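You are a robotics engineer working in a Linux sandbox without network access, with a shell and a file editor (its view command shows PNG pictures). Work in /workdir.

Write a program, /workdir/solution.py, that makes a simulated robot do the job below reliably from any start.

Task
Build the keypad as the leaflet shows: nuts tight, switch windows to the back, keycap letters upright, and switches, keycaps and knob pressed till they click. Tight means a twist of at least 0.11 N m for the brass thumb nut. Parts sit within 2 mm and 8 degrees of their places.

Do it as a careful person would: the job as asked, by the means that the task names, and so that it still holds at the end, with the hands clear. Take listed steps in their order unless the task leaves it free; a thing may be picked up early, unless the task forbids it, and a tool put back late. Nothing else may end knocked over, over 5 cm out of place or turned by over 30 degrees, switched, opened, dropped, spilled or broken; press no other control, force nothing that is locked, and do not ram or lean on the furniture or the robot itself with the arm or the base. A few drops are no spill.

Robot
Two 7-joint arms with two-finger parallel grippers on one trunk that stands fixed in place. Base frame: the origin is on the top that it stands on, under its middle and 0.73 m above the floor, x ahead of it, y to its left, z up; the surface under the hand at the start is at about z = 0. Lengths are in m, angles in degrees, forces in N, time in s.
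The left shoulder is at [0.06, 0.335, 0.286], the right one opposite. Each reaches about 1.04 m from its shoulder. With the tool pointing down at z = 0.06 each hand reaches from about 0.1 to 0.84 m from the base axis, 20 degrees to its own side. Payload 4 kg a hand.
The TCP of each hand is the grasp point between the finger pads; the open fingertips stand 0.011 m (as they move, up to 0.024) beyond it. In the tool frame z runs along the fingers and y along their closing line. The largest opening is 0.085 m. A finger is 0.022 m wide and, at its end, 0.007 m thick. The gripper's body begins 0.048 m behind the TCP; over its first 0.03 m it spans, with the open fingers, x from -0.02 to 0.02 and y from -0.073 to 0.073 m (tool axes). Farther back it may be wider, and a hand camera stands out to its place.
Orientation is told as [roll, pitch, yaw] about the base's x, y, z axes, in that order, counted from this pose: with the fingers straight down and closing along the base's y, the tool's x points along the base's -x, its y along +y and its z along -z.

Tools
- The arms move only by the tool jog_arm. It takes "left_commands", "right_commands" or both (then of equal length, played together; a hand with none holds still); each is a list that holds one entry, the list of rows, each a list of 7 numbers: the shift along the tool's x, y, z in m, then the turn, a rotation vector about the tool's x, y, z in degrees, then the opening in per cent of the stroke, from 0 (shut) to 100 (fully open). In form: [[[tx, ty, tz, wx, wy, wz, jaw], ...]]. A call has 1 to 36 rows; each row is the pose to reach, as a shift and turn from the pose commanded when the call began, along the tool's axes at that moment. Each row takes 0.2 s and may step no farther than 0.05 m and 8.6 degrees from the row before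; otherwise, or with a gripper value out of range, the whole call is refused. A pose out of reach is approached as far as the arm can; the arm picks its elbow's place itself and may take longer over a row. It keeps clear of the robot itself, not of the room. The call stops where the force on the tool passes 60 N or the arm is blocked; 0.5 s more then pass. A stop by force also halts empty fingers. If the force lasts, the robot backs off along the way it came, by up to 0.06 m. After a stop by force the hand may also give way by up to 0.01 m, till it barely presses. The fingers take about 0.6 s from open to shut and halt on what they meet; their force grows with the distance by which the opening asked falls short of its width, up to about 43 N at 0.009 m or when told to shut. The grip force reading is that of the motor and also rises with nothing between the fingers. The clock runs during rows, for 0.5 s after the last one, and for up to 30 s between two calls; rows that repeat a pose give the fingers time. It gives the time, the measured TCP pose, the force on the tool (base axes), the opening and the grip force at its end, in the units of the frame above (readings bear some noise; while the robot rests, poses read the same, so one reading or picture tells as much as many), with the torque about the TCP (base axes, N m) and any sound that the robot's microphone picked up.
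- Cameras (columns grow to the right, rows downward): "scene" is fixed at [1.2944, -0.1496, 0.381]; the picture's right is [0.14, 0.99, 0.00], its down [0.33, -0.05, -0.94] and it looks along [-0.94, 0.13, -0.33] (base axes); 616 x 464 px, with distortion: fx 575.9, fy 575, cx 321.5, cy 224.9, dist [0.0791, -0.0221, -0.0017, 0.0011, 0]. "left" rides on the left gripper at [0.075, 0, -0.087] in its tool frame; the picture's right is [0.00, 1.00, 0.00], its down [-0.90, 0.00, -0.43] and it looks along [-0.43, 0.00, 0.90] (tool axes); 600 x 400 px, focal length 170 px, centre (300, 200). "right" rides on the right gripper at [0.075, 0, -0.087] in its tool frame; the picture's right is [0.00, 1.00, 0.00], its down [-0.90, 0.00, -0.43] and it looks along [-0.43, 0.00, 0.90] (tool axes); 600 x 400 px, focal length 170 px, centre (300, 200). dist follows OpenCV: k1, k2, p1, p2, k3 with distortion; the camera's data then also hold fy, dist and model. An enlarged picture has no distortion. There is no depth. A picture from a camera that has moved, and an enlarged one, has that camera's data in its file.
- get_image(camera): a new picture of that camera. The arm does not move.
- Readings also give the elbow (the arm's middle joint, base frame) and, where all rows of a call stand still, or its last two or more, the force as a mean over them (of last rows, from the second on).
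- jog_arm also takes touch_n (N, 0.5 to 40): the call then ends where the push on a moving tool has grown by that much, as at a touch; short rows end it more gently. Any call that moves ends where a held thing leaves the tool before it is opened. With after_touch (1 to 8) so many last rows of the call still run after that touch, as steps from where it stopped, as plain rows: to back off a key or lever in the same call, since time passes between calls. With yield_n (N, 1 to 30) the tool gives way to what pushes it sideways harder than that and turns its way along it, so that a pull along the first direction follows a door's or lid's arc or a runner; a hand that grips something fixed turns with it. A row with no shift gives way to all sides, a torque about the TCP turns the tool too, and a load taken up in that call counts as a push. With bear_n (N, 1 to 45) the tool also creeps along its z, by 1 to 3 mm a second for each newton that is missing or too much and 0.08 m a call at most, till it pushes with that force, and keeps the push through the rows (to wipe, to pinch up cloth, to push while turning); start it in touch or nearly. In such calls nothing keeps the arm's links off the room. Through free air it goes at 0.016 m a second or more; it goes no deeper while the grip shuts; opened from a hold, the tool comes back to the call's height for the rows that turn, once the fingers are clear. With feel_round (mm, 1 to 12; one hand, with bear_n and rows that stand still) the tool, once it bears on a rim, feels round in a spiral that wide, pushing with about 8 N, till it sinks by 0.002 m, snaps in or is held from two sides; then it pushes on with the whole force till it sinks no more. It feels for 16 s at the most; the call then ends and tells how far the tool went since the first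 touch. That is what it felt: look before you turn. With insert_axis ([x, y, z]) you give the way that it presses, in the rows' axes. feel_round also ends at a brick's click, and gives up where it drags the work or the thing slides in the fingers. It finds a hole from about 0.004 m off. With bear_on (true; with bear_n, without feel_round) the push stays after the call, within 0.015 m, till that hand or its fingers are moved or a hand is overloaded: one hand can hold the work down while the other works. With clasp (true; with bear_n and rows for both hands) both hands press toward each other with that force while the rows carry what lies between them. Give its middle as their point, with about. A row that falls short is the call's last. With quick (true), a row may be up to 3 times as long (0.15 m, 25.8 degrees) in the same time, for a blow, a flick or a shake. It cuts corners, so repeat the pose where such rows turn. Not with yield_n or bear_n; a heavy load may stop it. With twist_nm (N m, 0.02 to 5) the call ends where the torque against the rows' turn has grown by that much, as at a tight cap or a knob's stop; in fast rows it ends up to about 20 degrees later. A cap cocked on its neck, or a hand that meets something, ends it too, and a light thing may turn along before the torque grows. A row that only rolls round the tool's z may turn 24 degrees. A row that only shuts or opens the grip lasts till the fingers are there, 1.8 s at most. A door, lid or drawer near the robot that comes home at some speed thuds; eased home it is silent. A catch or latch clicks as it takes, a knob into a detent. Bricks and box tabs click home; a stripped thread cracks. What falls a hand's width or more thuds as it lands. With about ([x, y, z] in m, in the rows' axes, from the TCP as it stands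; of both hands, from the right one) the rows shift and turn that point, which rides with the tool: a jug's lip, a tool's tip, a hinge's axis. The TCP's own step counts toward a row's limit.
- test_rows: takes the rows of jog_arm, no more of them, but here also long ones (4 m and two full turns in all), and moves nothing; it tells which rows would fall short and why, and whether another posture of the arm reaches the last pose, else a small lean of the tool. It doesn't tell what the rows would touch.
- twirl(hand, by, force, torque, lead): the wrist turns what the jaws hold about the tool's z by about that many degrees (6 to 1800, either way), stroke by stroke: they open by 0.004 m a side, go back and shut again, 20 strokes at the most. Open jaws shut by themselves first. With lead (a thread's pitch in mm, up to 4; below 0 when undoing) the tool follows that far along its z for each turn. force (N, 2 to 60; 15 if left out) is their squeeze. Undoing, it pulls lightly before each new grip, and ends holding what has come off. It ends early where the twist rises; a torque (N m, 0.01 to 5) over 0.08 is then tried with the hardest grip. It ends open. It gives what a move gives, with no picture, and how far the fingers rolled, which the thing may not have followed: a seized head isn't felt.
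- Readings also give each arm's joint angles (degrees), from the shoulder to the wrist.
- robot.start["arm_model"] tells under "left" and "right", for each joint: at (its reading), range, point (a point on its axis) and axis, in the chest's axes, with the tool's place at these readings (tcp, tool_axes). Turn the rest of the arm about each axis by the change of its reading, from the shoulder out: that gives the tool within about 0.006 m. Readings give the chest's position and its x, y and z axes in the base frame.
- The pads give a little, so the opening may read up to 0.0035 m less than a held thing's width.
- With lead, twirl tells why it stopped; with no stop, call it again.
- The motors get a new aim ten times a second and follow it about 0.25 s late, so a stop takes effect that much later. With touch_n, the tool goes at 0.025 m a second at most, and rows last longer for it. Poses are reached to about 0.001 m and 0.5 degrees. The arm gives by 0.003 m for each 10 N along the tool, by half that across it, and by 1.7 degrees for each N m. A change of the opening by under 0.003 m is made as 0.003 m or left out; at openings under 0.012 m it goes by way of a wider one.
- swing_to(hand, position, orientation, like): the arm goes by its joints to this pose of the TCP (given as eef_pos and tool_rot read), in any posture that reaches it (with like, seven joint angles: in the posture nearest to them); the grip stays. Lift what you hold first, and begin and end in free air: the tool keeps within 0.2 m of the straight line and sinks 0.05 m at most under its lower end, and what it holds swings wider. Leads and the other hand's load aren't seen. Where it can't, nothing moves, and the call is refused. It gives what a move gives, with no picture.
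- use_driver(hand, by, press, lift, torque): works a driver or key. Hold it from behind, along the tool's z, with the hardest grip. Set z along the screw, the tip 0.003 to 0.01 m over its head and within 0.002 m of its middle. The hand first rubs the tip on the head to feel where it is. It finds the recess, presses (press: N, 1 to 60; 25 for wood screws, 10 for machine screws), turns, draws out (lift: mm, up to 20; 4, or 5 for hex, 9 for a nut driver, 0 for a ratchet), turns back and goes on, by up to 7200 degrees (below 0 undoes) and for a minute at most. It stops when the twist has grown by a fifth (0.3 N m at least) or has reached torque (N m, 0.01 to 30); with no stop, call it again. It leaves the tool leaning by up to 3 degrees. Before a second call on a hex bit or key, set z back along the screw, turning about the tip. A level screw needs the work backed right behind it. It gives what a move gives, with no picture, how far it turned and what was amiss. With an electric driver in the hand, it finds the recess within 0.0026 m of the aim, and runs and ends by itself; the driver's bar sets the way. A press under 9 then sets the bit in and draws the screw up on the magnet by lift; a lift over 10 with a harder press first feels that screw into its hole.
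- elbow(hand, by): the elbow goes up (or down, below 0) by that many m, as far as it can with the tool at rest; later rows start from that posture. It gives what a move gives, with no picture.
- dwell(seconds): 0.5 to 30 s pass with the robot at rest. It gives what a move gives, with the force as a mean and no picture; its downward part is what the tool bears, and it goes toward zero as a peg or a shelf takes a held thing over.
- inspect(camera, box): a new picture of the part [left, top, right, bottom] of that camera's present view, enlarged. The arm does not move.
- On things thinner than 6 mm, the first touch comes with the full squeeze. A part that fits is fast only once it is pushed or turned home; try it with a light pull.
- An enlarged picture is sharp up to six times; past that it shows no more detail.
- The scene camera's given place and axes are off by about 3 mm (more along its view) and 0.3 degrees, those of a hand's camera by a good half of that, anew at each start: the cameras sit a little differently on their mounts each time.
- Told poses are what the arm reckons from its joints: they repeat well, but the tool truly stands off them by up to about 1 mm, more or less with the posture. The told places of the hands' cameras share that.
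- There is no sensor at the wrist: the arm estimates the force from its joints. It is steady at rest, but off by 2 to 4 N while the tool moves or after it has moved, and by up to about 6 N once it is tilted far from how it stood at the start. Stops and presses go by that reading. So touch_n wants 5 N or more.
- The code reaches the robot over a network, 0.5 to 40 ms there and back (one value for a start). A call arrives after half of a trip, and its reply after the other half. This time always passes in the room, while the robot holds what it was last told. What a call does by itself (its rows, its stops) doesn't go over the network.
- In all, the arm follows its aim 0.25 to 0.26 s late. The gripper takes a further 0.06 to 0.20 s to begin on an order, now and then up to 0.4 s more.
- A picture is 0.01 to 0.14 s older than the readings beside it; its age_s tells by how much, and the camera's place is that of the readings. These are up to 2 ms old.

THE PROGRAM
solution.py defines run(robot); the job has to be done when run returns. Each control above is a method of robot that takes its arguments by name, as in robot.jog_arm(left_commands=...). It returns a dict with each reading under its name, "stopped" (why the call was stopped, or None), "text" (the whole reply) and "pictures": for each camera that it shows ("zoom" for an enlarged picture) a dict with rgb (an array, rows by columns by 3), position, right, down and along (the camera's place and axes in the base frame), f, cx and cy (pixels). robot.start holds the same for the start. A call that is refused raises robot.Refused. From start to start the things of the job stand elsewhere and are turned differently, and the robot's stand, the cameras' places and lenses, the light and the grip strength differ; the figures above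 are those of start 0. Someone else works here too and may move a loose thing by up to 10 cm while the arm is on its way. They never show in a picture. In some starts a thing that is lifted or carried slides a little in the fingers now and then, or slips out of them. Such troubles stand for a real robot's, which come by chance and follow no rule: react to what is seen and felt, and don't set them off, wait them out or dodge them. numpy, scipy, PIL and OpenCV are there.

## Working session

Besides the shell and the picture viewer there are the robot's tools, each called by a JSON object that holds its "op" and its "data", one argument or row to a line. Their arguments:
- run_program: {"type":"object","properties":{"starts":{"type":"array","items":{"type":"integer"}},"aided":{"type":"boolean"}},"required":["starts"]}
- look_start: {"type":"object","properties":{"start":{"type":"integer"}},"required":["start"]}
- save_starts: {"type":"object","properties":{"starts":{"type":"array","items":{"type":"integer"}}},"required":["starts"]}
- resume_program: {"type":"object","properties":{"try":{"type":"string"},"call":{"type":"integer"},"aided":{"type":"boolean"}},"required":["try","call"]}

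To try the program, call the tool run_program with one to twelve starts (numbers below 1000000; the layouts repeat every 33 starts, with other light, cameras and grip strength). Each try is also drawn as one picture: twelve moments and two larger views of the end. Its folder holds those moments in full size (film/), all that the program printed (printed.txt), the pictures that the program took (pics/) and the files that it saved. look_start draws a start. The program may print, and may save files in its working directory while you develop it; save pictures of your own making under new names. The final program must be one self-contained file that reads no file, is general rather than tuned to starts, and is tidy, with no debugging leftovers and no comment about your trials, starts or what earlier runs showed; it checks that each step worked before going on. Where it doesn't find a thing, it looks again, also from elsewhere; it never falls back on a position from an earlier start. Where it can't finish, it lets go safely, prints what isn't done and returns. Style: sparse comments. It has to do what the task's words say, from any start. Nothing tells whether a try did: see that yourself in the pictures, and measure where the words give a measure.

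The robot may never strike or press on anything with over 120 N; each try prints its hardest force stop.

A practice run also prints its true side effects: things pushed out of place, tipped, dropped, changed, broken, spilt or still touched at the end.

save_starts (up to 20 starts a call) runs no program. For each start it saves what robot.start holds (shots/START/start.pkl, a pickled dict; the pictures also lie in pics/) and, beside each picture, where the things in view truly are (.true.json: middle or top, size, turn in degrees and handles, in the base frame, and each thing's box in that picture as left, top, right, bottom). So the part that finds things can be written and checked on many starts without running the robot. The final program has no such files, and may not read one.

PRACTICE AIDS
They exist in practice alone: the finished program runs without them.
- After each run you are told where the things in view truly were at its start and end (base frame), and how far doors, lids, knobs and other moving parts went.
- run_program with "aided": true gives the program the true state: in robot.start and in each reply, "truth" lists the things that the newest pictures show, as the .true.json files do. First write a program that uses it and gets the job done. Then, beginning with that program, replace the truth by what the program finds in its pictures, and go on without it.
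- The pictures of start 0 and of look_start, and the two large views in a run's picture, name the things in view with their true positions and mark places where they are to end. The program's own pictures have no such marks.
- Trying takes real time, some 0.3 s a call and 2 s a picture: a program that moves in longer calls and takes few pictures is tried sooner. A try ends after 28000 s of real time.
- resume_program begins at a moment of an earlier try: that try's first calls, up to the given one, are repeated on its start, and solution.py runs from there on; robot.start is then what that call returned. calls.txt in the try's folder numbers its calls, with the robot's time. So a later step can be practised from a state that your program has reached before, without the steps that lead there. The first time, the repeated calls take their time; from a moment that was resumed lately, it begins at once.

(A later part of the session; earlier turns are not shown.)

```bash
cd /workdir/dev && cat src/45_survey.py src/50_handle.py
```

```text
# ---------------------------------------------------------------- finding things

STATIONS = [((34, 0, 0, 95, 0, 85, 146), (45, 45)), ((22.5, 18, 0, 75, 0, 87, 67.5), (90,))]
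LEVEL = (5, 5, 0.1, 0.03, 0.03, 5)


class Finder(Bench):
    def survey(self):
        """Looks the table over from high up."""
        arms, views = sorted(self.arms, key=lambda arm: arm.side * arm.tool[1, 3]), []
        fresh = "leaflet" not in self.fixtures
        for arm in arms if fresh else ():
            arm.move(shift(z=0.36 - arm.aim[2, 3]) @ arm.aim, 0.03)
        for joints, rolls in STATIONS:
            for arm in arms:
                self.travel(arm, arm.frames(np.array(joints))[7], np.array(joints))
                arm.grip(STROKE)
            for arm, roll in itertools.product(arms, (0, *rolls)):
                if roll:
                    arm.roll(-arm.side * roll)
                if not arm.mounts:
                    arm.balance((0.25, 0, 0))
                if fresh:
                    arm.calibrate()
                views += [arm.picture(2, (column, 105)) for column in (150, 450)]
        if fresh:
            self.find_room(views)
        self.read_chart(views, self.area)

    def find_room(self, views):
        leaflet, score = Chart(views, 0.006, self.area).leaflet(self.fixtures["robot"])
        if score < 1.4 - 0.2 * self.base.tries:
            raise Trouble("the leaflet is not to be seen")
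        wall = turn(Z, 90 * round(heading(leaflet) / 90))
        wall = wall @ shift(y=max(wall[:3, 1] @ leaflet[:3, 3] + WALL, self.arms[0].shoulder[1] + 0.09))
        self.fixtures.update(leaflet=placed(leaflet, LEAFLET, 3 * MM), wall=placed(wall, bulk(3000, (0, 500), (0, 2000))))
        before = np.sort(apply(wall, [(-9, -9, 0), (9, 0, 0)])[:, :2], 0)
        self.area = Chart(views, 0, np.clip(self.area, *before)).table(self.tall())

    def tall(self):
        return joined(placed(np.eye(4), self.fixtures["robot"], -2 * MM), self.fixtures["leaflet"])

    def read_chart(self, views, area):
        """Places the large things that are not yet known, and lists anew the small ones in the area."""
        chart, tall = Chart(views, 0.013, area), self.tall()
        grey = chart.layer(lambda view: view.grey, tall)
        shade = grey / (cv2.medianBlur(np.uint8(np.nan_to_num(np.clip(grey, 0, 255), nan=128)), 121) + 1.0)
        dark = ramp(shade, 1, 0.35) * (chart.layer(lambda view: view.saturation) < 0.3)
        if "block" not in self.fixtures:
            block, score = chart.match(dark, framed(118, 47.5))
            self.fixtures["block"] = placed(fit(block_shape(), block, views, LEVEL, 8 * MM)[0], BLOCK if score > 0.3 else [])
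            bars = [(1 / 3, *(np.c_[box[:2, 3] - box[3, :2], box[:2, 3] + box[3, :2]] / MM)) for box in REST]
            rest, score = chart.match(chart.layer(lambda view: view.likeness("wood"), tall), bars)
            self.fixtures["rest"] = placed(rest, REST if score > 0.35 else [])
        dark[covered(chart.points, self.fixtures["block"], 4 * MM)] = 0
        layers = dark, chart.layer(lambda view: view.likeness("green"), tall), ramp(shade, 1.05, 1.25)
        for part, layer, least in zip(self.parts, layers, (0.22, 0.4, 0.4)):
            if part.at is None:
                T, score = chart.match(layer, framed(*part.shape.half[:2] / MM))
                if score > least:
                    part.at, part.known = self.catch(part, self.put_down(part, T), views)[1], False
        self.spots = [spot for spot in self.spots if not np.all((spot.point[:2] > area[0]) & (spot.point[:2] < area[1]))]
        low = Chart(views, 0.008, area)
        for paint in (*KEYS, "metal"):
            alike = {"red": ["dark"], "yellow": ["dark", "brass"], "metal": PAINTS}.get(paint, []) + [paint]
            hidden = [placed(part.at, part.bulk) for part in self.parts if part.at is not None and part.paint in alike]
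            hidden = joined(tall, placed(np.eye(4), joined(self.fixtures["rest"] if "dark" in alike else [], *hidden), 3 * MM))
            self.spots += (chart if paint == "metal" else low).spots(paint, hidden)

    def slabs(self, part):
        """The things that the part may be lying on."""
        large = [p for p in self.parts[:3] if p.at is not None and p is not part and (part.small or p.mounted)]
        return joined(self.fixtures["block"], self.fixtures["rest"], *[placed(p.at, p.bulk[0]) for p in large])

    def levels(self, part, T, reach):
        middle = apply(T, part.shape.middle)
        levels = [0] + [box[2, 3] + box[3, 2] for box in self.slabs(part) if covered(middle, [box], reach)]
        if self.base.at is not None and norm((apply(self.base.at, part.seat[:3, 3]) - middle)[:2]) < 6 * MM:
            levels += [part.seat[2, 3] + part.proud] * self.parts[2].mounted
        return levels

    def put_down(self, part, T):
        return shift(z=max(self.levels(part, T, 0.045 * (part.kind == "plate"))) - part.foot(T)) @ T

    def refine(self, part, T, views):
        """Fits a loose part freely, then as lying squarely if that suits the pictures about as well."""
        screens = [(p.shape, p.at) for p in self.parts if p is not part and p.at is not None and (p.known or p.mounted)
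                   and norm(p.middle - T[:3, 3]) < p.shape.half[0] + part.shape.half[0] + 0.012]
        if part is self.base:
            return fit(part.detail, T, views, LEVEL, screens=screens)
        free, agreement = fit(part.shape, T, views, (6, 6, 8, 15, 15, 10), screens=screens)
        sunk = part.foot(free) < -MM
        for seed, most in ((free, 12 + 10 * sunk if part.small else 2.5), (T, 0.5 * part.known)):
            tip = min((swing(seed[:3, :3] @ rest[2, :3], Z) for rest in part.rests), key=norm)
            square = nudged(seed, np.r_[0, 0, 0, tip], part.shape.middle)
            drop = min((level - part.foot(square) for level in self.levels(part, seed, part.shape.half[0])), key=abs)
            if np.degrees(norm(tip)) < most and -6 * MM < drop < 16 * MM:
                sight = unit((views[-1].place - seed)[:3, 3])
                square, as_square = fit(part.shape, pose(drop * sight / sight[2]) @ square, views, LEVEL,
                                        MM if seed is free else 3 * MM, screens=screens)
                if as_square > agreement - (0.3 if sunk else 0.15):
                    return square, as_square
        return free, agreement

    def catch(self, part, T, views):
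        """Fits a large part from a rough guess."""
        spread = LEVEL if part is self.base else (9, 9, 9, 15, 6, 6)
        return self.refine(part, fit(part.shape, T, views, spread, 14 * MM, T[:3, :3])[0], views)[::-1]

    def locate(self, part, views):
        """Where a large part lies and which way round, or None if the pictures leave that in doubt."""
        found = []
        for T in (part.at, part.at @ turn(Z, 180)):
            for step in (0.01, 0.005):
                agreement, T = max((self.catch(part, T @ shift(x), views) for x in (0, -step, step)), key=first)
            found.append((agreement, T))
        (second, _), (best, T) = sorted(found, key=first)
        return T if best > max(0.55, second + 0.05) else None

    def identify(self, candidates, point, view):
        """Which of the small parts lies near the point, and how; None if none does."""
        def rated(part, T):
            T, agreement = self.refine(part, T, [view])
            area, share = patches[part].rate(part.shape, T)
            return area * agreement, min(agreement, share), part, T

        patches, found = {part: Patch(view, point, part.paint) for part in candidates}, []
        for upright in (True, False):
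            for part in candidates:
                level = max(self.levels(part, pose(point), 0))
                leaning = [part.lying(tilt, side) for tilt in (40, 70) for side in part.sides]
                guesses = [flat(*point[:2], level, yaw) @ rest for rest in (part.rests[:1] if upright else leaning + part.rests[1:])
                           for yaw in range(0, 1 if len(part.twins) > 1 and abs(rest[2, 2]) > 0.99 else 360, 18)]
                found += [rated(part, T) for T in patches[part].likeliest(part.shape, guesses, 2 if upright else 8)]
            *_, part, T = max(found, key=first)
            turned = [read_letter(part, T, view)] if part.kind == "keycap" else [T @ turn(Z, side) for side in part.sides]
            if len(part.twins) > 1:
                turned.insert(0, nudged(T, np.r_[0, 0, 0, np.pi * T[:3, 0]], part.shape.middle))
            _, quality, part, T = max((rated(part, T) for T in turned), key=first)
            if quality > (0.7 if upright else 0.56):
                return part, T
        return None

    def views(self, arm, part, T):
        if part.small:
            return [arm.look(apply(T, part.shape.middle))]
        return [arm.look(apply(T, part.shape.middle + x * X), 3.5) for x in (-0.07, 0, 0.07)]

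    def find(self, part):
        """Looks for a loose part until it has been seen from close by."""
        (x0, y0), (x1, y1) = self.area
        last = [] if part.missed_at is None else [part.missed_at]
        grid = [np.array([x, y, 0]) for y in np.linspace(y0 + 0.15, y1 - 0.15, 4) for x in np.arange(0.18, x1 - 0.1, 0.3)]
        for place in last + [None] + last + grid:
            if part.known or self.search(part):
                return
            with suppress(Trouble):
                self.survey() if place is None else self.rummage(part, place)
        if not self.search(part):
            raise Trouble(f"the {part.name} is not to be found")

    def rummage(self, part, place):
        """Looks round a place. Where the part went missing, its paint counts even if it may be another thing's."""
        views = [self.vantage(place, 0.3).look(place, 1.8)]
        area = np.clip([place[:2] - 0.17, place[:2] + 0.17], *self.area)
        self.read_chart(views, area)
        if part.small and place is part.missed_at:
            keypad, seat = placed(self.base.at, self.base.bulk[0]), apply(self.base.at @ part.seat, part.shape.middle)
            points = [spot.point for level in (0.008, 0.03) for spot in Chart(views, level, area).spots(part.hue, self.tall())
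                      if covered(spot.point, keypad) == (level > 0.01)]
            for point in points + [seat] * bool(norm(seat - place) < 0.04):
                if all(norm((spot.point - point)[:2]) > 0.008 for spot in self.spots if spot.paint == part.hue):
                    self.spots.append(Spot(point, part.hue, 0.3 - norm(point - place)))

    def search(self, part):
        if part.small:
            for spot in sorted(self.spots, key=lambda spot: -spot.strength):
                if spot.paint == part.hue and spot in self.spots and not part.known:
                    self.study(spot)
        elif part.at is not None:
            T = self.locate(part, self.views(self.vantage(part.middle, 0.24), part, part.at)[::2])
            part.missed_at, part.at, part.known = part.middle, T, T is not None
        return part.known

    def study(self, spot):
        """Finds out from close by what a spot is."""
        paints = [spot.paint] + ["brass"] * (spot.paint == "yellow")
        loose = sorted((part for part in self.parts[3:] if part.paint in paints and not part.mounted), key=lambda p: p.known)
        try:
            view = self.vantage(spot.point, 0.19).look(spot.point)
        finally:
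            self.spots.remove(spot)
        found = loose and self.identify(list({part.kind: part for part in loose[::-1]}.values()), spot.point, view)
        if found and not self.inside_keypad(*found):
            part, part.at = found
            part.known = True
            self.spots = [spot for spot in self.spots if norm((spot.point - part.middle)[:2]) > 0.012]

    def inside_keypad(self, part, T):
        mounted = [placed(p.at, p.bulk) for p in self.parts if p.mounted and (p.small or p is self.base)]
        return clearance(placed(pose(apply(T, part.shape.middle)), bulk(0, 0, 0)), joined(mounted[0][0], *mounted[1:])) < MM

    def forget(self, part):
        """Has a loose part looked at anew before it is handled."""
        part.missed_at, part.known = part.middle, False
        if part.small:
            self.spots.append(Spot(part.middle, part.hue, 9))
            part.at = None

    def review(self, arm, part):
        """Checks that a loose part still lies where it was seen. If it was found there anew, a poor view doesn't count."""
        views = self.views(arm, part, part.at)
        for box in self.slabs(part) if part.small else ():
            ends = apply(inv(box), [part.middle, views[0].place[:3, 3]])
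            if not np.any((ends.min(0) > box[3, :3]) | (ends.max(0) < -box[3, :3])):
                views[0].cover(hull(box))
        T, quality = self.refine(part, part.at, views)
        if part.small:
            quality = min(quality, Patch(views[0], part.middle, part.paint).rate(part.shape, T)[1])
        if quality > 0.55:
            part.at = T
        elif part.missed_at is None or norm((part.middle - part.missed_at)[:2]) > 2 * MM:
            raise part.missing(part.at)
# ---------------------------------------------------------------- picking and placing

PLAY = 4 * MM
Stance = namedtuple("Stance", "cost arm at grip width play joints")


class Handler(Finder):
    def crowding(self, stance, part, obstacles):
        """A cost for how near the hand comes to things; inf if it would touch any."""
        T, opening = stance.at @ stance.grip, stance.width + 2 * stance.play
        hand, around = hand_bulk(opening, max(stance.width - 2 * MM, 0)), hand_bulk(opening, stance.width + 2 * MM)
        near = gaps(placed(T, hand), obstacles, 3 * MM)
        if (near.min() < 0.1 * MM or not stance.arm.load and clearance(placed(stance.grip, around), part.bulk) < 0.5 * MM
                or clearance(placed(np.array([T @ BACK, UP @ T]), hand), obstacles) < 0.009
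                or clearance(stance.arm.bulk(stance.joints, []), obstacles) < 0.01):
            return np.inf
        return np.sum((1 - near / (3 * MM)) ** 2)

    def cheapest(self, part, arms, poses, grips, widths, costs, play, onward=lambda arm, i, k: 0):
        """The best way for a hand to hold a part in one of some poses, or None."""
        tools, obstacles, options, best = poses[:, None] @ grips, self.obstacles(part), [], None
        costs = costs + np.where(lowest(placed(tools, hand_bulk(max(widths) + 2 * play, max(widths)))) > 0.6 * MM, 0, np.inf)
        i, k = np.nonzero(np.isfinite(costs))
        for arm in arms:
            T = tools[i, k]
            cost, joints = arm.reach(T, T @ BACK, UP @ T)
            cost += costs[i, k] + np.abs(joints - arm.joints).max(-1) / 200 + self.staleness(T, 0.01)
            options += [(cost[n], arm, n, joints[n]) for n in np.flatnonzero(np.isfinite(cost))]
        limit = np.inf
        for cost, arm, n, joints in sorted(options, key=first):
            if cost >= limit:
                break
            stance = Stance(cost, arm, poses[i[n]], grips[k[n]], widths[k[n]], play, joints)
            cost += self.crowding(stance, part, obstacles)
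            cost += onward(arm, i[n], k[n]) if cost < limit else 0
            if cost < limit:
                T = tools[i[n], k[n]]
                path = np.array([arm.follow(joints, each) for each in (T, T @ BACK, UP @ T)])
                if arm.leeway(path).min() > 3 and clearance(arm.bulk(path, []), obstacles) >= 0.01:
                    limit, best = cost, stance._replace(cost=cost)
        return best

    def seating(self, arm, part, grip, width):
        """How a hand with this grip brings the part onto its seat, or None."""
        if part is self.base or angle(grip[:3, 2], -Z) > 15:
            return None
        return self.cheapest(part, [arm], self.base.at @ part.seat @ part.twins, grip[None], [width], 0, MM)

    def releases(self, poses, grips, width):
        """For each pose with each grip, how far the part would fall when let go of, and the cost."""
        tools = poses[:, None] @ grips
        tilt, lean = np.degrees(np.arccos(np.clip(np.broadcast_arrays(poses[:, None, 2, 2], -tools[..., 2, 2]), -1, 1)))
        fall = np.maximum(0.8 * MM - lowest(placed(tools, hand_bulk(width + 2 * PLAY, width))), 0)
        level = np.abs(tools[..., 2, 1]) < 0.15
        return fall, np.where(level & (fall < 4 * MM), tilt / 5 + (lean / 45) ** 2 + fall / MM, np.inf)

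    def plan(self, part):
        """A grasp with which the part can go to its seat, or else be put down in a better way."""
        @cache
        def seating(arm, k):
            stance = self.seating(arm, part, part.grips[k], part.widths[k])
            return stance.cost if stance else np.inf

        straight = np.where(part.straight, part.costs, np.inf), lambda arm, i, k: seating(arm, k)
        aside = part.costs + self.releases(part.ways_down, part.grips, part.widths.max())[1].min(0), lambda arm, i, k: 0
        for play, (costs, onward) in itertools.product((PLAY, 1.5 * MM), (straight, aside)):
            if stance := self.cheapest(part, self.arms, part.at @ part.twins, part.grips, part.widths, costs, play, onward):
                return stance
        return part.small and self.snatching(part)

    def snatching(self, part):
        """Any grasp that gets a small part out of a tight place, whichever way its faces look."""
        corners, options = apply(part.at, part.shape.corners), []
        for yaw in range(0, 360, 15):
            outline = apply(turn(Z, -yaw), corners)
            middle, (_, width, _) = (outline.min(0) + outline.max(0)) / 2, np.ptp(outline, axis=0)
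            options += [(inv(part.at) @ turn(Z, yaw) @ grip, width, cost + 200 * width) for grip, _, cost in pinches(
                width / MM, (0,), middle / MM, (6, 3), range(-60, 61, 20), (1, 4), (0, -5, 5, -9, 9))]
        return self.cheapest(part, self.arms, part.at[None], *map(np.array, zip(*options)), 2 * MM)

    def approach(self, arm, T, joints):
        off, turned = apart(arm.aim, T)
        if off < 0.01 and turned < 10:
            arm.move(T)
        else:
            self.travel(arm, T, joints)

    def pick(self, part):
        for spot in [spot for spot in self.spots if norm(spot.point - part.middle) < 0.04 and spot.strength > 0.4]:
            if spot in self.spots:
                self.study(spot)
        for _ in range(3):
            stance, before = self.plan(part), part.at
            if not stance:
                self.forget(part)
                raise Trouble(f"no hand can take the {part.name}")
            arm, tool = stance.arm, stance.at @ stance.grip
            arm.grip(stance.width + 2 * stance.play)
            self.approach(arm, tool @ BACK, stance.joints)
            self.review(arm, part)
            moved = part.at @ inv(before)
            off, turned = apart(tool, moved @ tool)
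            if off < 3 * MM and turned < 6:
                break
        tool = moved @ tool
        arm.move(tool, 0.005, touch_n=12)
        if apart(arm.tool, tool)[0] > 2.5 * MM:
            self.tried += [tool] * 3
            self.forget(part)
            raise Trouble(f"the fingers met something at the {part.name}")
        self.tried.append(tool)
        arm.grip(0)
        arm.load, arm.width = part, stance.width
        arm.hold = pose((inv(arm.tool) @ tool)[:3, 3] * [1, 0, 1]) @ inv(stance.grip)
        part.at, part.known = None, False
        arm.move(UP @ tool, 0.008)
        self.check_hold(arm)
        return arm

    def check_hold(self, arm, least=0.4):
        """Measures how the part sits in the fingers."""
        part, guess = arm.load, arm.tool @ arm.hold
        views, axes, pinch = self.views(arm, part, guess), arm.tool[:3, :3], apply(inv(arm.hold), 0.02 * Z)
        T, agreement = fit(part.detail, guess, views, (2, 0.3, 1, 0.5, 3, 0.5), 1.5 * MM, axes)
        if agreement < 0.75:
            loose = (8, 0.03, 8, 1, 40, 1)
            for x, z, pitch in itertools.product((0, -3, 3), (0, 4), (0, -20, 20)):
                start = nudged(guess, np.r_[axes @ (x, 0, z) * MM, np.radians(pitch) * axes[:, 1]], pinch)
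                start = fit(part.shape, start, views, loose, 4 * MM, axes)[0]
                slid, better = fit(part.detail, guess, views, loose, 2 * MM, axes, start=start)
                if better - 0.1 > agreement:
                    T, agreement = slid, better - 0.1
        if agreement < least:
            raise Trouble(f"the {part.name} sits badly in the fingers")
        arm.hold = inv(arm.tool) @ T

    def sites(self, part):
        """Free poses on the table that both hands reach, each with a cost."""
        points = np.array([(x, y, 0) for x in np.arange(0.2, 0.65, 0.015) for y in np.arange(-0.3, 0.31, 0.015)])
        obstacles, (length, depth, _) = self.obstacles(part)[1:], part.shape.half
        spine = [(x * (length - depth), 0, 0.01) for x in ((0,) if part.small else np.linspace(-1, 1, 5))]
        for yaw in range(0, 180, 20):
            laid = points + apply(turn(Z, yaw), spine)[:, None]
            room = np.min([norm(np.maximum(np.abs(apply(inv(box), laid)) - box[3, :3], 0)) - box[3, 3]
                           for box in obstacles], (0, 1)) - depth
            cost = 100 * np.maximum(0.05 - room, 0) + 10 * norm(points - (0.4, 0, 0))
            cost[room < 0.008] = np.inf
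            for _ in range(5):
                k = cost.argmin()
                if cost[k] < np.inf:
                    yield from ((flat(*points[k], yaw + back), cost[k]) for back in (0, 180))
                cost[norm(points - points[k]) < 0.06] = np.inf

    def put_aside(self, arm, suits=lambda T: True):
        """Lays the held part down, as nearly upright as the grip allows."""
        part, grip, obstacles = arm.load, inv(arm.hold)[None], self.obstacles()[1:]
        ways = np.array([*part.ways_down, part.grounded(DOWN @ arm.hold)])
        falls, costs = (column[:, 0] for column in self.releases(ways, grip, arm.width))
        costs[-1] = 100 if part.small or np.isinf(costs[0]) else np.inf
        options = [(site @ shift(z=fall) @ T, cost + more + 2 * (site @ T)[0, 2]) for site, more in self.sites(part)
                   for T, fall, cost in zip(ways, falls, costs) if cost < np.inf
                   and (part.small or clearance(placed(site @ T, part.bulk), obstacles) > 0.007)]
        poses = np.array([T for T, _ in options])
        stance = options and self.cheapest(part, [arm], poses, grip, [arm.width], np.array([[cost] for _, cost in options]),
                                           PLAY, lambda arm, i, k: 0 if suits(poses[i]) else np.inf)
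        if not stance:
            raise Trouble(f"there is no room for the {part.name}")
        self.approach(arm, UP @ stance.at @ stance.grip, stance.joints)
        self.check_hold(arm, 0)
        arm.move(shift(z=-0.5 * MM) @ stance.at @ inv(arm.hold), 0.004, touch_n=10)
        self.let_go(arm, stance.at, PLAY)
        self.forget(part)

    def let_go(self, arm, T, play):
        arm.grip(arm.width + 2 * play)
        arm.load.at, arm.load = T, None
        arm.move(arm.aim @ BACK, 0.008)
```

```bash
cd /workdir/dev && cat src/60_build.py; echo ------; cat rec.py dbg.py case.py e.py cs.py
```

```text
# ---------------------------------------------------------------- the assembly

SEATED = 2.3 * MM
CLICK = ("snap", "click")
TRIES = 16


class Builder(Handler):
    def sight_keypad(self, arm, views, without=None):
        """Measures anew where the keypad stands, as this arm reckons it; gives its shape."""
        shape, screens = Shape(0), []
        for part in self.parts:
            if part.done and part is not without:
                shape.join(part.detail, part.seat[:3, 3])
                if part.kind == "plate":
                    shape.above(BASE_TOP + 3)
            elif part.mounted:
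                screens += [(part.shape, shift(z=z) @ part.at) for z in (0, part.proud)]
        shape.done()
        for view in views if arm.load else ():
            for box in placed(view.tool @ arm.hold, arm.load.bulk, MM):
                view.cover(hull(box))
        near = [shift(x * MM, y * MM) for x, y in ((0, 0), (0, 2), (0, -2), (2, 0), (-2, 0))]
        far = [nudged(np.eye(4), np.radians([0, 0, 0, 0, 0, -yaw]), np.array([*stud, 0]) * MM)
               for yaw in (2, 4, 6) for stud in STUDS] + [shift(x * MM, y * MM) for x in (4, -4) for y in (4, -4)]
        best = 0, None
        for k, start in enumerate(near + far):
            if best[0] < (0.85 if k < len(near) else 0.75):
                best = max(best, fit(shape, self.base.at, views, (3, 3, 0.01, 0.01, 0.01, 2), 2 * MM, screens=screens,
                                     start=self.base.at @ start)[::-1], key=first)
        self.base.known = best[0] > 0.5
        if not self.base.known:
            raise Trouble("the keypad is not where it was")
        self.set_keypad(best[1])
        return shape

    def set_keypad(self, T):
        for part in self.parts:
            if part.mounted:
                part.at = None if T is None else T @ part.seat

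    def find_keypad(self):
        top, T = [part for part in self.parts[:3] if part.mounted][-1], self.base.at
        self.set_keypad(None)
        top.at, top.known = T @ top.seat, False
        try:
            self.find(top)
            T, self.base.known = flat(*top.at[:2, 3], 0, heading(top.at)), True
        finally:
            self.set_keypad(T)

    def seat_views(self, arm, part):
        return [arm.look(apply(self.base.at, point), zoom) for point, zoom in ((part.seat[:3, 3], 5), (0.02 * Z, 3))]

    def height(self, arm, part):
        """How far a mounted part is seen to stand over its seat."""
        views = self.seat_views(arm, part)
        screens = [(self.sight_keypad(arm, views, part), self.base.at)]
        fits = [fit(part.detail, shift(z=z) @ part.at, views, (0.2, 1, 2, 0.5, 0.5, 2), 1.5 * MM, arm.tool[:3, :3], screens)
                for z in np.linspace(0, part.proud, 3)]
        T, agreement = max(fits, key=itemgetter(1))
        if agreement < 0.4:
            raise part.missing(part.at)
        return (T - part.at)[2, 3]

    def line_up(self, arm, seat):
        """The tool pose that puts the held part on a seat, from fresh pictures of both."""
        views = self.seat_views(arm, arm.load) if arm.load.small else []
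        for T in [] if views else [pose(side * self.base.at[:3, 1]) @ arm.aim for side in (0.055, -0.045)]:
            joints = arm.follow(arm.joints, T)
            if arm.leeway(joints).min() > 1 and clearance(arm.bulk(joints), self.obstacles()) > 0.006:
                arm.move(T)
            views += [arm.look(apply(self.base.at, np.array([*stud, 20]) * MM), 4) for stud in STUDS]
        self.sight_keypad(arm, views)
        arm.move(shift(z=0.025) @ self.base.at @ seat @ inv(arm.hold))
        self.check_hold(arm)
        return self.base.at @ seat @ inv(arm.hold)

    def lower(self, arm, goal):
        """Lets the held part down, rubbing it round if it rides on a rim. Gives the last reply, or None if it stays up."""
        part, top, rubbing = arm.load, 0.023, []
        for radius in (MM, 1.7 * MM, 2.4 * MM, 0):
            reply = arm.jog(rubbing + [shift(z=z) @ goal for z in np.linspace(top, part.proud - 2.5 * MM, 12)], touch_n=15)
            height = (arm.tool - goal)[2, 3]
            if height < part.proud + MM:
                return reply
            above, top = (height - MM, height - 2 * MM) if part.small else (0.018, 0.011)
            rubbing = [shift(r * np.cos(6 * a), r * np.sin(6 * a), z) @ goal @ turn(Z, 500 * r * np.sin(4 * a))
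                       for a, z in np.linspace((0, above), (np.pi, top), 24) for r in [radius * np.sin(a)]]
            arm.move(rubbing[0] if radius else UP @ goal, 0.008)
        return None

    def mount(self, arm):
        """Puts the held part on its seat, or aside if the grip won't do."""
        part = arm.load
        for _ in range(3):
            stance = self.seating(arm, part, inv(arm.hold), arm.width)
            if not stance:
                return self.put_aside(arm)
            self.approach(arm, UP @ stance.at @ stance.grip, stance.joints)
            goal = self.line_up(arm, inv(self.base.at) @ stance.at)
            if apart(arm.aim, goal)[1] > 7:
                arm.move(shift(z=0.02) @ arm.aim)
            elif reply := self.lower(arm, goal):
                break
        else:
            raise Trouble(f"the {part.name} does not go in")
        clicked = bool(part.proud) and part.kind != "nut" and (heard(reply, *CLICK) or self.press(arm))
        # Some push is kept till the fingers are open, so that they don't pull the part back out.
        arm.move(shift(z=(arm.tool - goal)[2, 3] - 1.5 * MM) @ goal, 0.002)
        self.let_go(arm, self.base.at @ part.seat, MM if part.small else PLAY)
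        part.mounted = True
        part.done = clicked or self.height(arm, part) < SEATED and not part.proud

    def press(self, arm):
        """Pushes down ever harder; tells whether something clicked."""
        for _ in range(9):
            if heard(arm.move(shift(z=-3.5 * MM) @ arm.aim, 0.002), *CLICK):
                return True
            if arm.read("contact_force")[2] > 46:
                break
        return False

    def poking(self, part, arms, points, leans):
        """How shut fingers can stand on a part at one of some points, or None."""
        tools = np.array([turn(Z, bearing) @ turn(Y, lean) @ turn(Z, yaw) @ DOWN @ shift(z=-fingertip(0))
                          for lean in leans for bearing in range(0, 360 if lean else 1, 45) for yaw in SQUARE])
        tools[:, 2, 3] += 0.6 * MM - lowest(placed(tools, hand_bulk(2 * MM)))
        grips = np.concatenate([pose(point) @ tools for point in points])
        return self.cheapest(part, arms, part.at[None], grips, np.zeros(len(grips)), 10 * (1 + grips[:, 2, 2]), MM)

    def poke(self, stance, height):
        arm, tool = stance.arm, stance.at @ stance.grip
        arm.grip(0)
        self.approach(arm, UP @ tool, stance.joints)
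        arm.move(shift(z=height) @ tool, 0.005, touch_n=15)

    def push_home(self, part):
        """Tells by touch whether a part is down on its seat; a push fit is pressed first."""
        self.free_hands()
        top = part.shape.solids[0][0][:, 2].max() if part.kind == "board" else 2 * part.shape.half[2]
        stance = self.poking(part, self.arms, [(0.04 * (not part.small), 0.012 * (not part.small), top)], [0])
        if not stance:
            raise Trouble(f"no hand can press the {part.name}")
        arm, tool = stance.arm, stance.at @ stance.grip
        self.poke(stance, -3 * MM)
        clicked = bool(part.proud) and part.kind != "nut" and self.press(arm)
        height = (arm.tool - tool)[2, 3] + 0.6 * MM
        arm.move(UP @ tool, 0.008)
        return clicked or abs(height) < (SEATED if part.kind == "nut" else 1.5 * MM)

    def turning(self, nut, choices=1, margin=0.02):
        """A stance to turn the nut in, half a stroke, and a stance in which the other hand bars the keypad's way."""
        yaws, width, end = np.arange(0, 360, 15), nut.widths[0], np.sign(nut.seat[0, 3])
        options, obstacles = [], self.obstacles(nut)
        grips = np.array([shift(z=0.006 + fingertip(width)) @ turn(Z, yaw) @ DOWN for yaw in yaws])
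        tools, hand = np.array([nut.at @ grips, UP @ nut.at @ grips]), hand_bulk(width + 2 * PLAY, width)
        free = [clearance(placed(T, hand), obstacles) > 2 * MM for T in tools.swapaxes(0, 1)]
        room = np.min(np.where(free, 90, np.minimum(np.abs(wrap(yaws[:, None] - yaws)), 90)), 1) - 15
        for arm, most in itertools.product(self.arms, (75, 45)):
            cost, joints = arm.reach(*tools)
            half = np.minimum(np.minimum(room, most), arm.leeway(joints)[:, 6] - 25)
            cost += np.where(half < 45, np.inf, -half / 10 - 2 * end * grips[:, 0, 0]) + self.staleness(tools[0], 0.01)
            options += [((rank, cost[k]), Stance(cost[k], arm, nut.at, grips[k], width, PLAY, joints[k]), half[k])
                        for rank, k in enumerate(np.argsort(cost)[:2 * choices:2]) if cost[k] < np.inf]
        beside = [end * np.array([-x, y, 0]) * MM + 4 * MM * Z for x in (72, 40) for y in (41, 47)]
        for _, stance, half in sorted(options, key=first):
            swept = stance.arm.bulk(stance.joints + np.outer(np.linspace(-half, half, 7), np.eye(7)[6]), hand)
            if clearance(stance.arm.bulk(stance.joints, []), obstacles) < 0.01:
                continue
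            self.fixtures["hand"] = joined(placed(np.array([np.eye(4), UP]), swept, margin))
            barring = self.poking(self.base, [self.other(stance.arm)], beside, (15, 30, 45))
            del self.fixtures["hand"]
            if barring:
                return stance, half, barring
        return None

    def screw(self, nut):
        """Runs a nut down and tightens it; tells whether it is tight and on the plate."""
        plan = self.turning(nut, 3) or self.turning(nut, 8, 0.012)
        if not plan:
            raise Trouble(f"no hand can turn the {nut.name}")
        (_, arm, _, grip, width, play, joints), half, barring = plan
        self.poke(barring, 4 * MM)
        barring.arm.busy = True
        arm.grip(width + 2 * play)
        self.approach(arm, UP @ nut.at @ grip, joints)
        to_go = 360 * (min(self.height(arm, nut), nut.proud) / PITCH - 0.25)
        arm.roll(-half)
        arm.move(nut.at @ grip @ turn(Z, -half), 0.005, touch_n=15)
        tight = False
        while not tight and to_go > -1500:
            before = nut.at
            if to_go > 0:
                arm.spin(2 * half, width - 5 * MM)
            else:
                tight = arm.tighten(2 * half)
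            to_go -= half * (4 if to_go > 0 else 2)
            self.sight_keypad(arm, self.seat_views(arm, nut))
            if apart(before, nut.at)[1] > 2:
                to_go = min(to_go, 0)
            arm.move(nut.at @ grip @ turn(Z, -half))
        arm.move(UP @ arm.aim)
        return tight and (self.height(arm, nut) < SEATED or self.push_home(nut))

    def workable(self, T):
        """Whether the hands could do every step with the base at this pose."""
        kept = [part.at for part in self.parts], self.fixtures
        self.fixtures = {name: placed(np.eye(4), boxes, 5 * MM * (name not in ("block", "rest")))
                         for name, boxes in self.fixtures.items()}
        self.base.at, fine = T, True
        for part in self.parts[1:]:
            fine = fine and any(self.seating(arm, part, part.grips[k], part.widths[k])
                                for k in np.flatnonzero(part.straight & (part.costs < 2.5)) for arm in self.arms)
            part.at = T @ part.seat
            if fine and part.kind == "nut":
                plan = self.turning(part)
                fine = plan and max(stance.joints[0] for stance in plan[::2]) < 115
        for part, at in zip(self.parts, kept[0]):
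            part.at = at
        self.fixtures = kept[1]
        return bool(fine)

    def advance(self, part):
        """Takes the next step with a part."""
        self.free_hands()
        if "block" not in self.fixtures:
            self.survey()
        if self.base.mounted and not self.base.known:
            self.find_keypad()
        if part.mounted and part.kind == "nut":
            part.done = self.screw(part)
        elif part.mounted:
            part.mounted = part.done = self.push_home(part)
            if not part.done:
                self.forget(part)
        elif part is self.base:
            self.find(part)
            part.mounted = part.done = part.tries > TRIES / 2 or self.workable(part.at)
            if not part.done:
                self.put_aside(self.pick(part), self.workable)
        else:
            self.find(part)
            self.mount(self.pick(part))

    def free_hands(self):
        """Draws the hands back from the work and from each other, and lays down what they hold."""
        for arm in sorted(self.arms, key=lambda arm: arm.busy):
            if arm.busy or clearance(arm.bulk(arm.joints), self.obstacles()) < 0.008:
                if not arm.load and arm.opening > arm.asked + 2 * MM:
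                    arm.grip(arm.opening + PLAY)
                arm.move(UP @ arm.aim if arm.load or arm.busy else arm.aim @ BACK, 0.008)
            arm.busy, other = False, self.other(arm)
            if other.busy:
                self.park(arm, placed(UP @ UP, other.bulk(other.joints)))
        for arm in self.arms:
            if arm.load:
                self.put_aside(arm)

    def next_part(self):
        """The first part that still needs work. A push fit beside which a pop was heard does so anew."""
        pressed = [part for part in self.parts[:4:-1] if part.mounted]
        for arm in self.arms:
            if arm.popped_at is not None and pressed:
                min(pressed, key=lambda part: norm((part.at[:3, 3] - arm.popped_at)[:2]).round(4)).done = False
            arm.popped_at = None
        waiting = [part for part in self.parts if not part.done and not (part.mounted and part.tries >= TRIES)]
        return waiting[0] if waiting and waiting[0].tries < TRIES else None

    def attempt(self, step, *arguments):
        try:
            step(*arguments)
        except (Trouble, self.robot.Refused, ValueError, cv2.error) as trouble:
            print(trouble)

    def withdraw(self, arm):
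        if arm.load:
            arm.move(shift(z=-arm.aim[2, 3]) @ arm.aim, 0.005, touch_n=10)
            self.let_go(arm, arm.tool @ arm.hold, PLAY)
        self.park(arm, bulk(3000, 3000, (0, 100)))

    def build(self):
        while part := self.next_part():
            part.tries += 1
            if part.tries == 1:
                self.tried = []
            self.attempt(self.advance, part)

    def finish(self):
        self.attempt(self.free_hands)
        for arm in sorted(self.arms, key=lambda arm: not arm.load):
            self.attempt(self.withdraw, arm)
        undone = [part.name for part in self.parts if not part.done]
        print(f"Not done: {', '.join(undone)}." if undone else "The keypad is built.")


def run(robot):
    builder = Builder(robot)
    try:
        builder.build()
    finally:
        builder.finish()
------
import pickle,time,traceback
np.set_printoptions(precision=2,suppress=True,linewidth=200)
T0=time.time();LIMIT=5400
class TimeUp(BaseException): pass
class Rec:
    def __init__(s,r):
        s.prefix=None
        if r.start['clock']>0:
            import sys;sys.path.insert(0,'/workdir/dev');from rp import Replay
            a,n=open('/workdir/dev/resume.txt').read().split();s.prefix=(a,int(n));r=Hybrid(Replay(a),int(n),r)
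        s.r=r;s.start=r.start;s.Refused=r.Refused;s.log=[];s.n=0
    def __getattr__(s,n):
        f=getattr(s.r,n)
        def g(**k):
            s.n+=1
            if time.time()-T0>LIMIT: raise TimeUp()
            try: r=f(**k)
            except s.Refused as e: s.log.append((n,k,str(e)));raise
            s.log.append((n,k,{**r,'pictures':{c:{a:b for a,b in p.items() if a!='rgb'} for c,p in r.get('pictures',{}).items()}}));s.last=r
            return r
        return g
    def save(s): pickle.dump((s.start,s.log,s.prefix),open('rec.pkl','wb'))
def show(a,tag=''):
    r=a.readings
    extra=[l for l in r['text'].split('\n') if not l.startswith(('left_','right_','chest','clock','left joints allow','right joints allow'))]
    print(tag,'#%d'%a.robot.n,'t',r['clock'],a.tool[:3,3]/MM,'F',a.read('contact_force'),'w %.1f'%(a.opening/MM),a.read('grasp_force'),[e[:200].split(": the force on the tool ch")[0] for e in extra])
def truth(B,*names):
    T={}
    for c in ('scene','left','right'):
        for t in B.robot.get_image(camera=c)['truth']: T[t['name'],tuple(t['centre'])]=t
    for t in T.values():
        if any(n in t['name'] for n in names): print('   truth',t['name'],t['centre'],t['yaw'],t['tilt'],t['foot_top_z'])
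    return list(T.values())
NAMES={'base':'keypad base','board':'keypad circuit board','plate':'switch plate','nut':'brass thumb nut','knob':'volume knob'}
def tname(p): return NAMES.get(p.kind) or p.name.replace('switch','key switch')
class Hybrid:
    def __init__(s,old,n,new): s.old,s.N,s.new,s.start=old,n,new,old.start;s.Refused=old.Refused=new.Refused
    def __getattr__(s,name): return getattr(s.old if s.old.n<s.N else s.new,name)
import builtins,os
LOG=None if os.getcwd().endswith('dev') else open('log.txt','w',buffering=1)
def print(*a,**k): builtins.print(*a,file=LOG,**k)
OUT=''
_fit=fit
LAST={}
def fit(shape,guess,views,*a,**k):
    r=_fit(shape,guess,views,*a,**k)
    if not(LAST and LAST['views'] is views and LAST['shape'] is shape and LAST['ag']>r[1]): LAST.update(shape=shape,guess=guess,views=views,T=r[0],ag=r[1],screens=k.get('screens',()))
    return r
def hook(cls,name,after):
    f=getattr(cls,name)
    def g(s,*a,**k):
        t0=time.process_time();r=None
        try: r=f(s,*a,**k);return r
        except Trouble as e: r=e;raise
        finally:
            try: msg=after(s,r,*a)
            except Exception as e: msg='?'+repr(e)
            if name in('locate','identify','review','check_hold','sight_keypad','height') and LAST: overlay(OUT+'o%d%s'%(s.robot.n,'h'*(name=='height')))
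            if msg is not None: print('#%d t%.0f/%.0f'%(s.robot.n,s.arms[0].readings['clock'],time.time()-T0),name,msg,'!! %s'%r if isinstance(r,Trouble) else '','cpu%.0f'%(time.process_time()-t0) if time.process_time()-t0>4 else '')
    setattr(cls,name,g)
def fitmsg(R=np.eye(3)):
    L=LAST;m=L['shape'].middle
    return 'ag%.2f d%s r%s'%(L['ag'],np.round(R.T@(apply(L['T'],m)-apply(L['guess'],m))/MM,1),np.round(np.degrees(R.T@rotvec(L['T']@inv(L['guess']))),1))
def pz(T): return '%s y%.0f t%.0f'%(np.round(T[:3,3]/MM,1),heading(T),angle(T[:3,2],Z)) if T is not None else 'None'
def st(r): return '%s c%.1f lean%.0f pitch%.0f tip%s'%(r.arm.name[0],r.cost,angle((r.at@r.grip)[:3,2],-Z),angle(r.grip[:3,2],-Z),np.round(apply(r.grip,fingertip(r.width)*Z)/MM,1)) if isinstance(r,Stance) else ''
hook(Finder,'survey',lambda s,r:'%d spots'%len(s.spots))
hook(Finder,'locate',lambda s,r,p,v:p.name+' '+pz(r))
hook(Finder,'identify',lambda s,r,c,pt,v:r[0].name+' '+pz(r[1]) if r else 'nothing %s %s'%(c[0].paint,pt))
hook(Finder,'review',lambda s,r,a,p:p.name+' '+pz(p.at)+' ag%.2f'%LAST['ag'])
hook(Handler,'plan',lambda s,r,p:p.name+' '+st(r))
_ch=Handler.check_hold
def ch(s,a,*x):
    g=a.tool@a.hold;_ch(s,a,*x);T=a.tool@a.hold;LAST.update(shape=a.load.detail,guess=g,T=T,ag=_fit(a.load.detail,T,LAST['views'],[.01]*6)[1])
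Handler.check_hold=ch
hook(Handler,'check_hold',lambda s,r,a,*_:'w%.1f '%(a.opening/MM)+fitmsg(a.tool[:3,:3]))
hook(Builder,'height',lambda s,r,a,p:p.name+' %.2f '%(r/MM)+fitmsg())
hook(Builder,'turning',lambda s,r,n,*_:'%s half%.0f / %s'%(st(r[0]),r[1],st(r[2])) if r and n.mounted else None)
_ti=Arm.tighten
def ti(s,d):
    r=_ti(s,d);print('#%d'%s.robot.n,'  twirl',[l[:70] for l in s.robot.log[-2][2]['text'].split('\n') if not l.startswith(('left','right','chest','clock'))]);return r
Arm.tighten=ti
hook(Builder,'workable',lambda s,r,T:'%s %s'%(r,pz(T)))
hook(Handler,'put_aside',lambda s,r,a,*_:'')
hook(Builder,'sight_keypad',lambda s,r,a,*_:pz(s.base.at)+' '+fitmsg())
hook(Builder,'press',lambda s,r,a:'%s F%s'%(r,a.read('contact_force')))
_jog=Arm.jog
def jog(s,poses,*x,**o):
    r=_jog(s,poses,*x,**o)
    if o.get('touch_n')==15 and s.load or r['stopped'] or 'heard' in r['text'] and 'snap' not in r['text']: print('#%d'%s.robot.n,'  jog err',np.round((inv(poses[-1])@s.tool)[:3,3]/MM,1),'F',s.read('contact_force')@s.tool[:3,:3],str(r['stopped'])[:40],[l for l in r['text'].split('\n') if 'heard' in l])
    return r
Arm.jog=jog
def overlay(name,size=520):
    L=LAST;ims=[]
    for v in L['views'][:4]:
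        sh,T=L['shape'],L['T'];m=match_edges(sh,T,v,3,L['screens']);ok=(np.abs(edge_terms(sh,T,v,m)[0])<1.5)&(m[3]>.2)
        px=v.project(apply(T,sh.at[m[0]]));c=np.clip(v.project(apply(T,sh.corners)),0,v.size);lo,hi=c.min(0)-25,c.max(0)+25;s=size/(hi-lo).max()
        im=cv2.warpAffine(v.rgb*(.75+.25*v.free[...,None]),np.array([[s,0,-lo[0]*s],[0,s,-lo[1]*s]]),tuple(np.int32((hi-lo)*s)))
        im=np.uint8(np.clip((im/200)**.75*255,0,255))[...,::-1].copy()
        for p,o in zip((px-lo)*s,ok): cv2.circle(im,tuple(np.int32(p*16)),20,(255,255,0) if o else (255,0,255),-1,cv2.LINE_AA,4)
        ims.append(np.pad(im,((0,size+1-im.shape[0]),(0,0),(0,0))))
    cv2.imwrite(name+'.jpg',np.hstack(ims))
_call=Arm.call
def call(s,*a,**k):
    try: return _call(s,*a,**k)
    except Trouble: print('#%d'%s.robot.n,'LOST in',a[0],'w%.1f'%(s.opening/MM),'z%.0f'%(s.tool[2,3]/MM),'left the tool' in s.readings['text']);raise
Arm.call=call
hook(Builder,'push_home',lambda s,r,p:'%s %s'%(p.name,r))
_ch2=Handler.check_hold
def ch2(s,a,*x):
    _ch2(s,a,*x);T=a.tool@a.hold
    if apart(T,read_letter(a.load,T,LAST['views'][0]))[1]>10: print('#%d'%s.robot.n,'LETTER DIFFERS',a.load.name)
Handler.check_hold=ch2
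def attempt(s,step,*a):
    try: step(*a)
    except (Trouble,s.robot.Refused) as e: print('#%d'%s.robot.n,'TROUBLE',getattr(a[0],'name','') if a else '',':',e)
    except (ValueError,cv2.error): print('#%d'%s.robot.n,'TROUBLE bug');traceback.print_exc(limit=-3,file=LOG)
Builder.attempt=attempt
CASES=[];VIEWS=[]
_pic=Arm.picture
def pic(s,*a):
    v=_pic(s,*a);v.rec=(s.robot.n,s.mount,s.white,s.tool,s.opening);VIEWS.append(v.rec);return v
Arm.picture=pic
def keep_case(cls,name):
    f=getattr(cls,name)
    def enc(s,x):
        if isinstance(x,Part): return ('P',s.parts.index(x))
        if isinstance(x,Arm): return ('A',s.arms.index(x))
        if isinstance(x,View): return ('V',x.rec)
        if isinstance(x,(list,tuple)): return ('L',[enc(s,y) for y in x])
        return ('O',None if isinstance(x,Shape) else str(x) if isinstance(x,Exception) else x)
    def g(s,*a):
        c=dict(name=name,n=s.robot.n,args=enc(s,a),fixtures=dict(s.fixtures),area=s.area,readings={k:v for k,v in s.arms[0].readings.items() if k not in('pictures','arm_model','text')},
               spots=[vars(p) for p in s.spots],tried=list(s.tried) if name in('plan','travel','park','put_aside') else [],
               parts=[{k:getattr(p,k) for k in('at','missed_at','known','mounted','done')} for p in s.parts],
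               arms=[{**{k:getattr(m,k) for k in('mount','white','aim','asked','busy','hold','width')},'load':m.load and s.parts.index(m.load)} for m in s.arms])
        k=len(VIEWS);r=None
        try: r=f(s,*a);return r
        except Trouble as e: r=e;raise
        finally:
            if name not in('travel','park','put_aside') or isinstance(r,Trouble):
                CASES.append({**c,'views':VIEWS[k:],'result':enc(s,r) if name!='plan' else ('O',bool(r)),'after':[p.at for p in s.parts],'holds':[m.hold for m in s.arms]})
    setattr(cls,name,g)
for _n in('locate','identify','review','check_hold','sight_keypad','height','plan','travel','park','put_aside'): keep_case(Builder,_n)
_save=Rec.save
def save(s): _save(s);pickle.dump(CASES,open('cases.pkl','wb'))
Rec.save=save
def run(robot):
    B=Builder(Rec(robot))
    try: B.build();B.finish()
    except (Exception,TimeUp): traceback.print_exc(limit=-3,file=LOG)
    finally:
        builtins.print('NOT DONE',[p.name for p in B.parts if not p.done][:2]);B.robot.save()
"""cases: python3 - 30_36 ... < cs.py  replays (if needed) and archives pictures as jpg; cases()/setup() load them"""
from rp import *
import lib
from lib import *
from mont import mont
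from cu import crop
from multiprocessing import Pool
import functools
def archive(n):
    R=Replay(n);f=R.d+'/cases.pkl'
    if not os.path.exists(f):
        g={};exec(compile(open('/workdir/dev/snap/%s.py'%n.split('_')[0]).read()+open('/workdir/dev/case.py').read(),'snap','exec'),g);g['overlay']=lambda *a:0;g['print']=lambda *a,**k:0;g['LIMIT']=1e9;g['Rec'].save=lambda s:0
        R.log=R.log[:900]
        try: g['run'](R)
        except End as e: print(n,'END',e)
        pickle.dump(g['CASES'],open(f,'wb'))
    os.makedirs(R.d+'/jpg',exist_ok=True)
    for i,p in R.files.items():
        if 48<i<1000: cv2.imwrite(R.d+'/jpg/%d.jpg'%(i+1),cv2.imread(p),[1,95,cv2.IMWRITE_JPEG_SAMPLING_FACTOR,cv2.IMWRITE_JPEG_SAMPLING_FACTOR_444])
@functools.lru_cache(2)
def reclog(run): return pickle.load(open(folder(run)+'/rec.pkl','rb'))[:2]
def cases(name,runs='0*'):
    out=[]
    for f in sorted(glob.glob('/workdir/runs/%s/cases.pkl'%runs)):
        a,b=f.split('/')[-2].split('_start')
        out+=[{**c,'run':'%d_%s'%(int(a),b)} for c in pickle.load(open(f,'rb')) if c['name']==name]
    return out
def case(name,run,n): return [c for c in cases(name,os.path.basename(folder(run))) if c['n']<=n][-1]
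def view(run,rec):
    n,mount,white,tool,op=rec;p=reclog(run)[1][n-1][2]['pictures']['zoom']
    return View({**p,'rgb':cv2.imread(folder(run)+'/jpg/%d.jpg'%n)[...,::-1].copy()},mount,white,tool,op)
KIT=lib.kit();lib.kit=lambda:KIT
class Dummy:
    Refused=KeyError
    def __init__(s,run): s.start=reclog(run)[0]
def setup(c):
    B=Builder(Dummy(c['run']));B.arms[0].readings.update(c['readings']);B.fixtures,B.area,B.tried=dict(c['fixtures']),c['area'],list(c['tried']);B.spots=[Spot(**s) for s in c['spots']]
    for p,d in zip(B.parts,c['parts']): vars(p).update(d)
    B.V=[view(c['run'],r) for r in c['views']] if c['name']!='put_aside' else [];it=iter(B.V)
    for a,d in zip(B.arms,c['arms']): vars(a).update(d);a.load=None if d['load'] is None else B.parts[d['load']];a.look=lambda *x:next(it)
    def dec(x):
        t,v=x;return B.parts[v] if t=='P' else B.arms[v] if t=='A' else view(c['run'],v) if t=='V' else [dec(y) for y in v] if t=='L' else v
    B.P={p.name:p for p in B.parts};B.result=dec(c['result']);return B,dec(c['args'])
def tag(c): return '%s#%d'%(c['run'],c['n'])
def partof(c):
    for t,v in c['args'][1]:
        if t=='P': return KIT[v]
    for t,v in c['args'][1]:
        if t=='A' and c['arms'][v]['load'] is not None: return KIT[c['arms'][v]['load']]
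def pmap(f,xs):
    with Pool(2) as p: return p.map(f,xs,1)
if __name__=='__main__': pmap(archive,sys.argv[1:])
```

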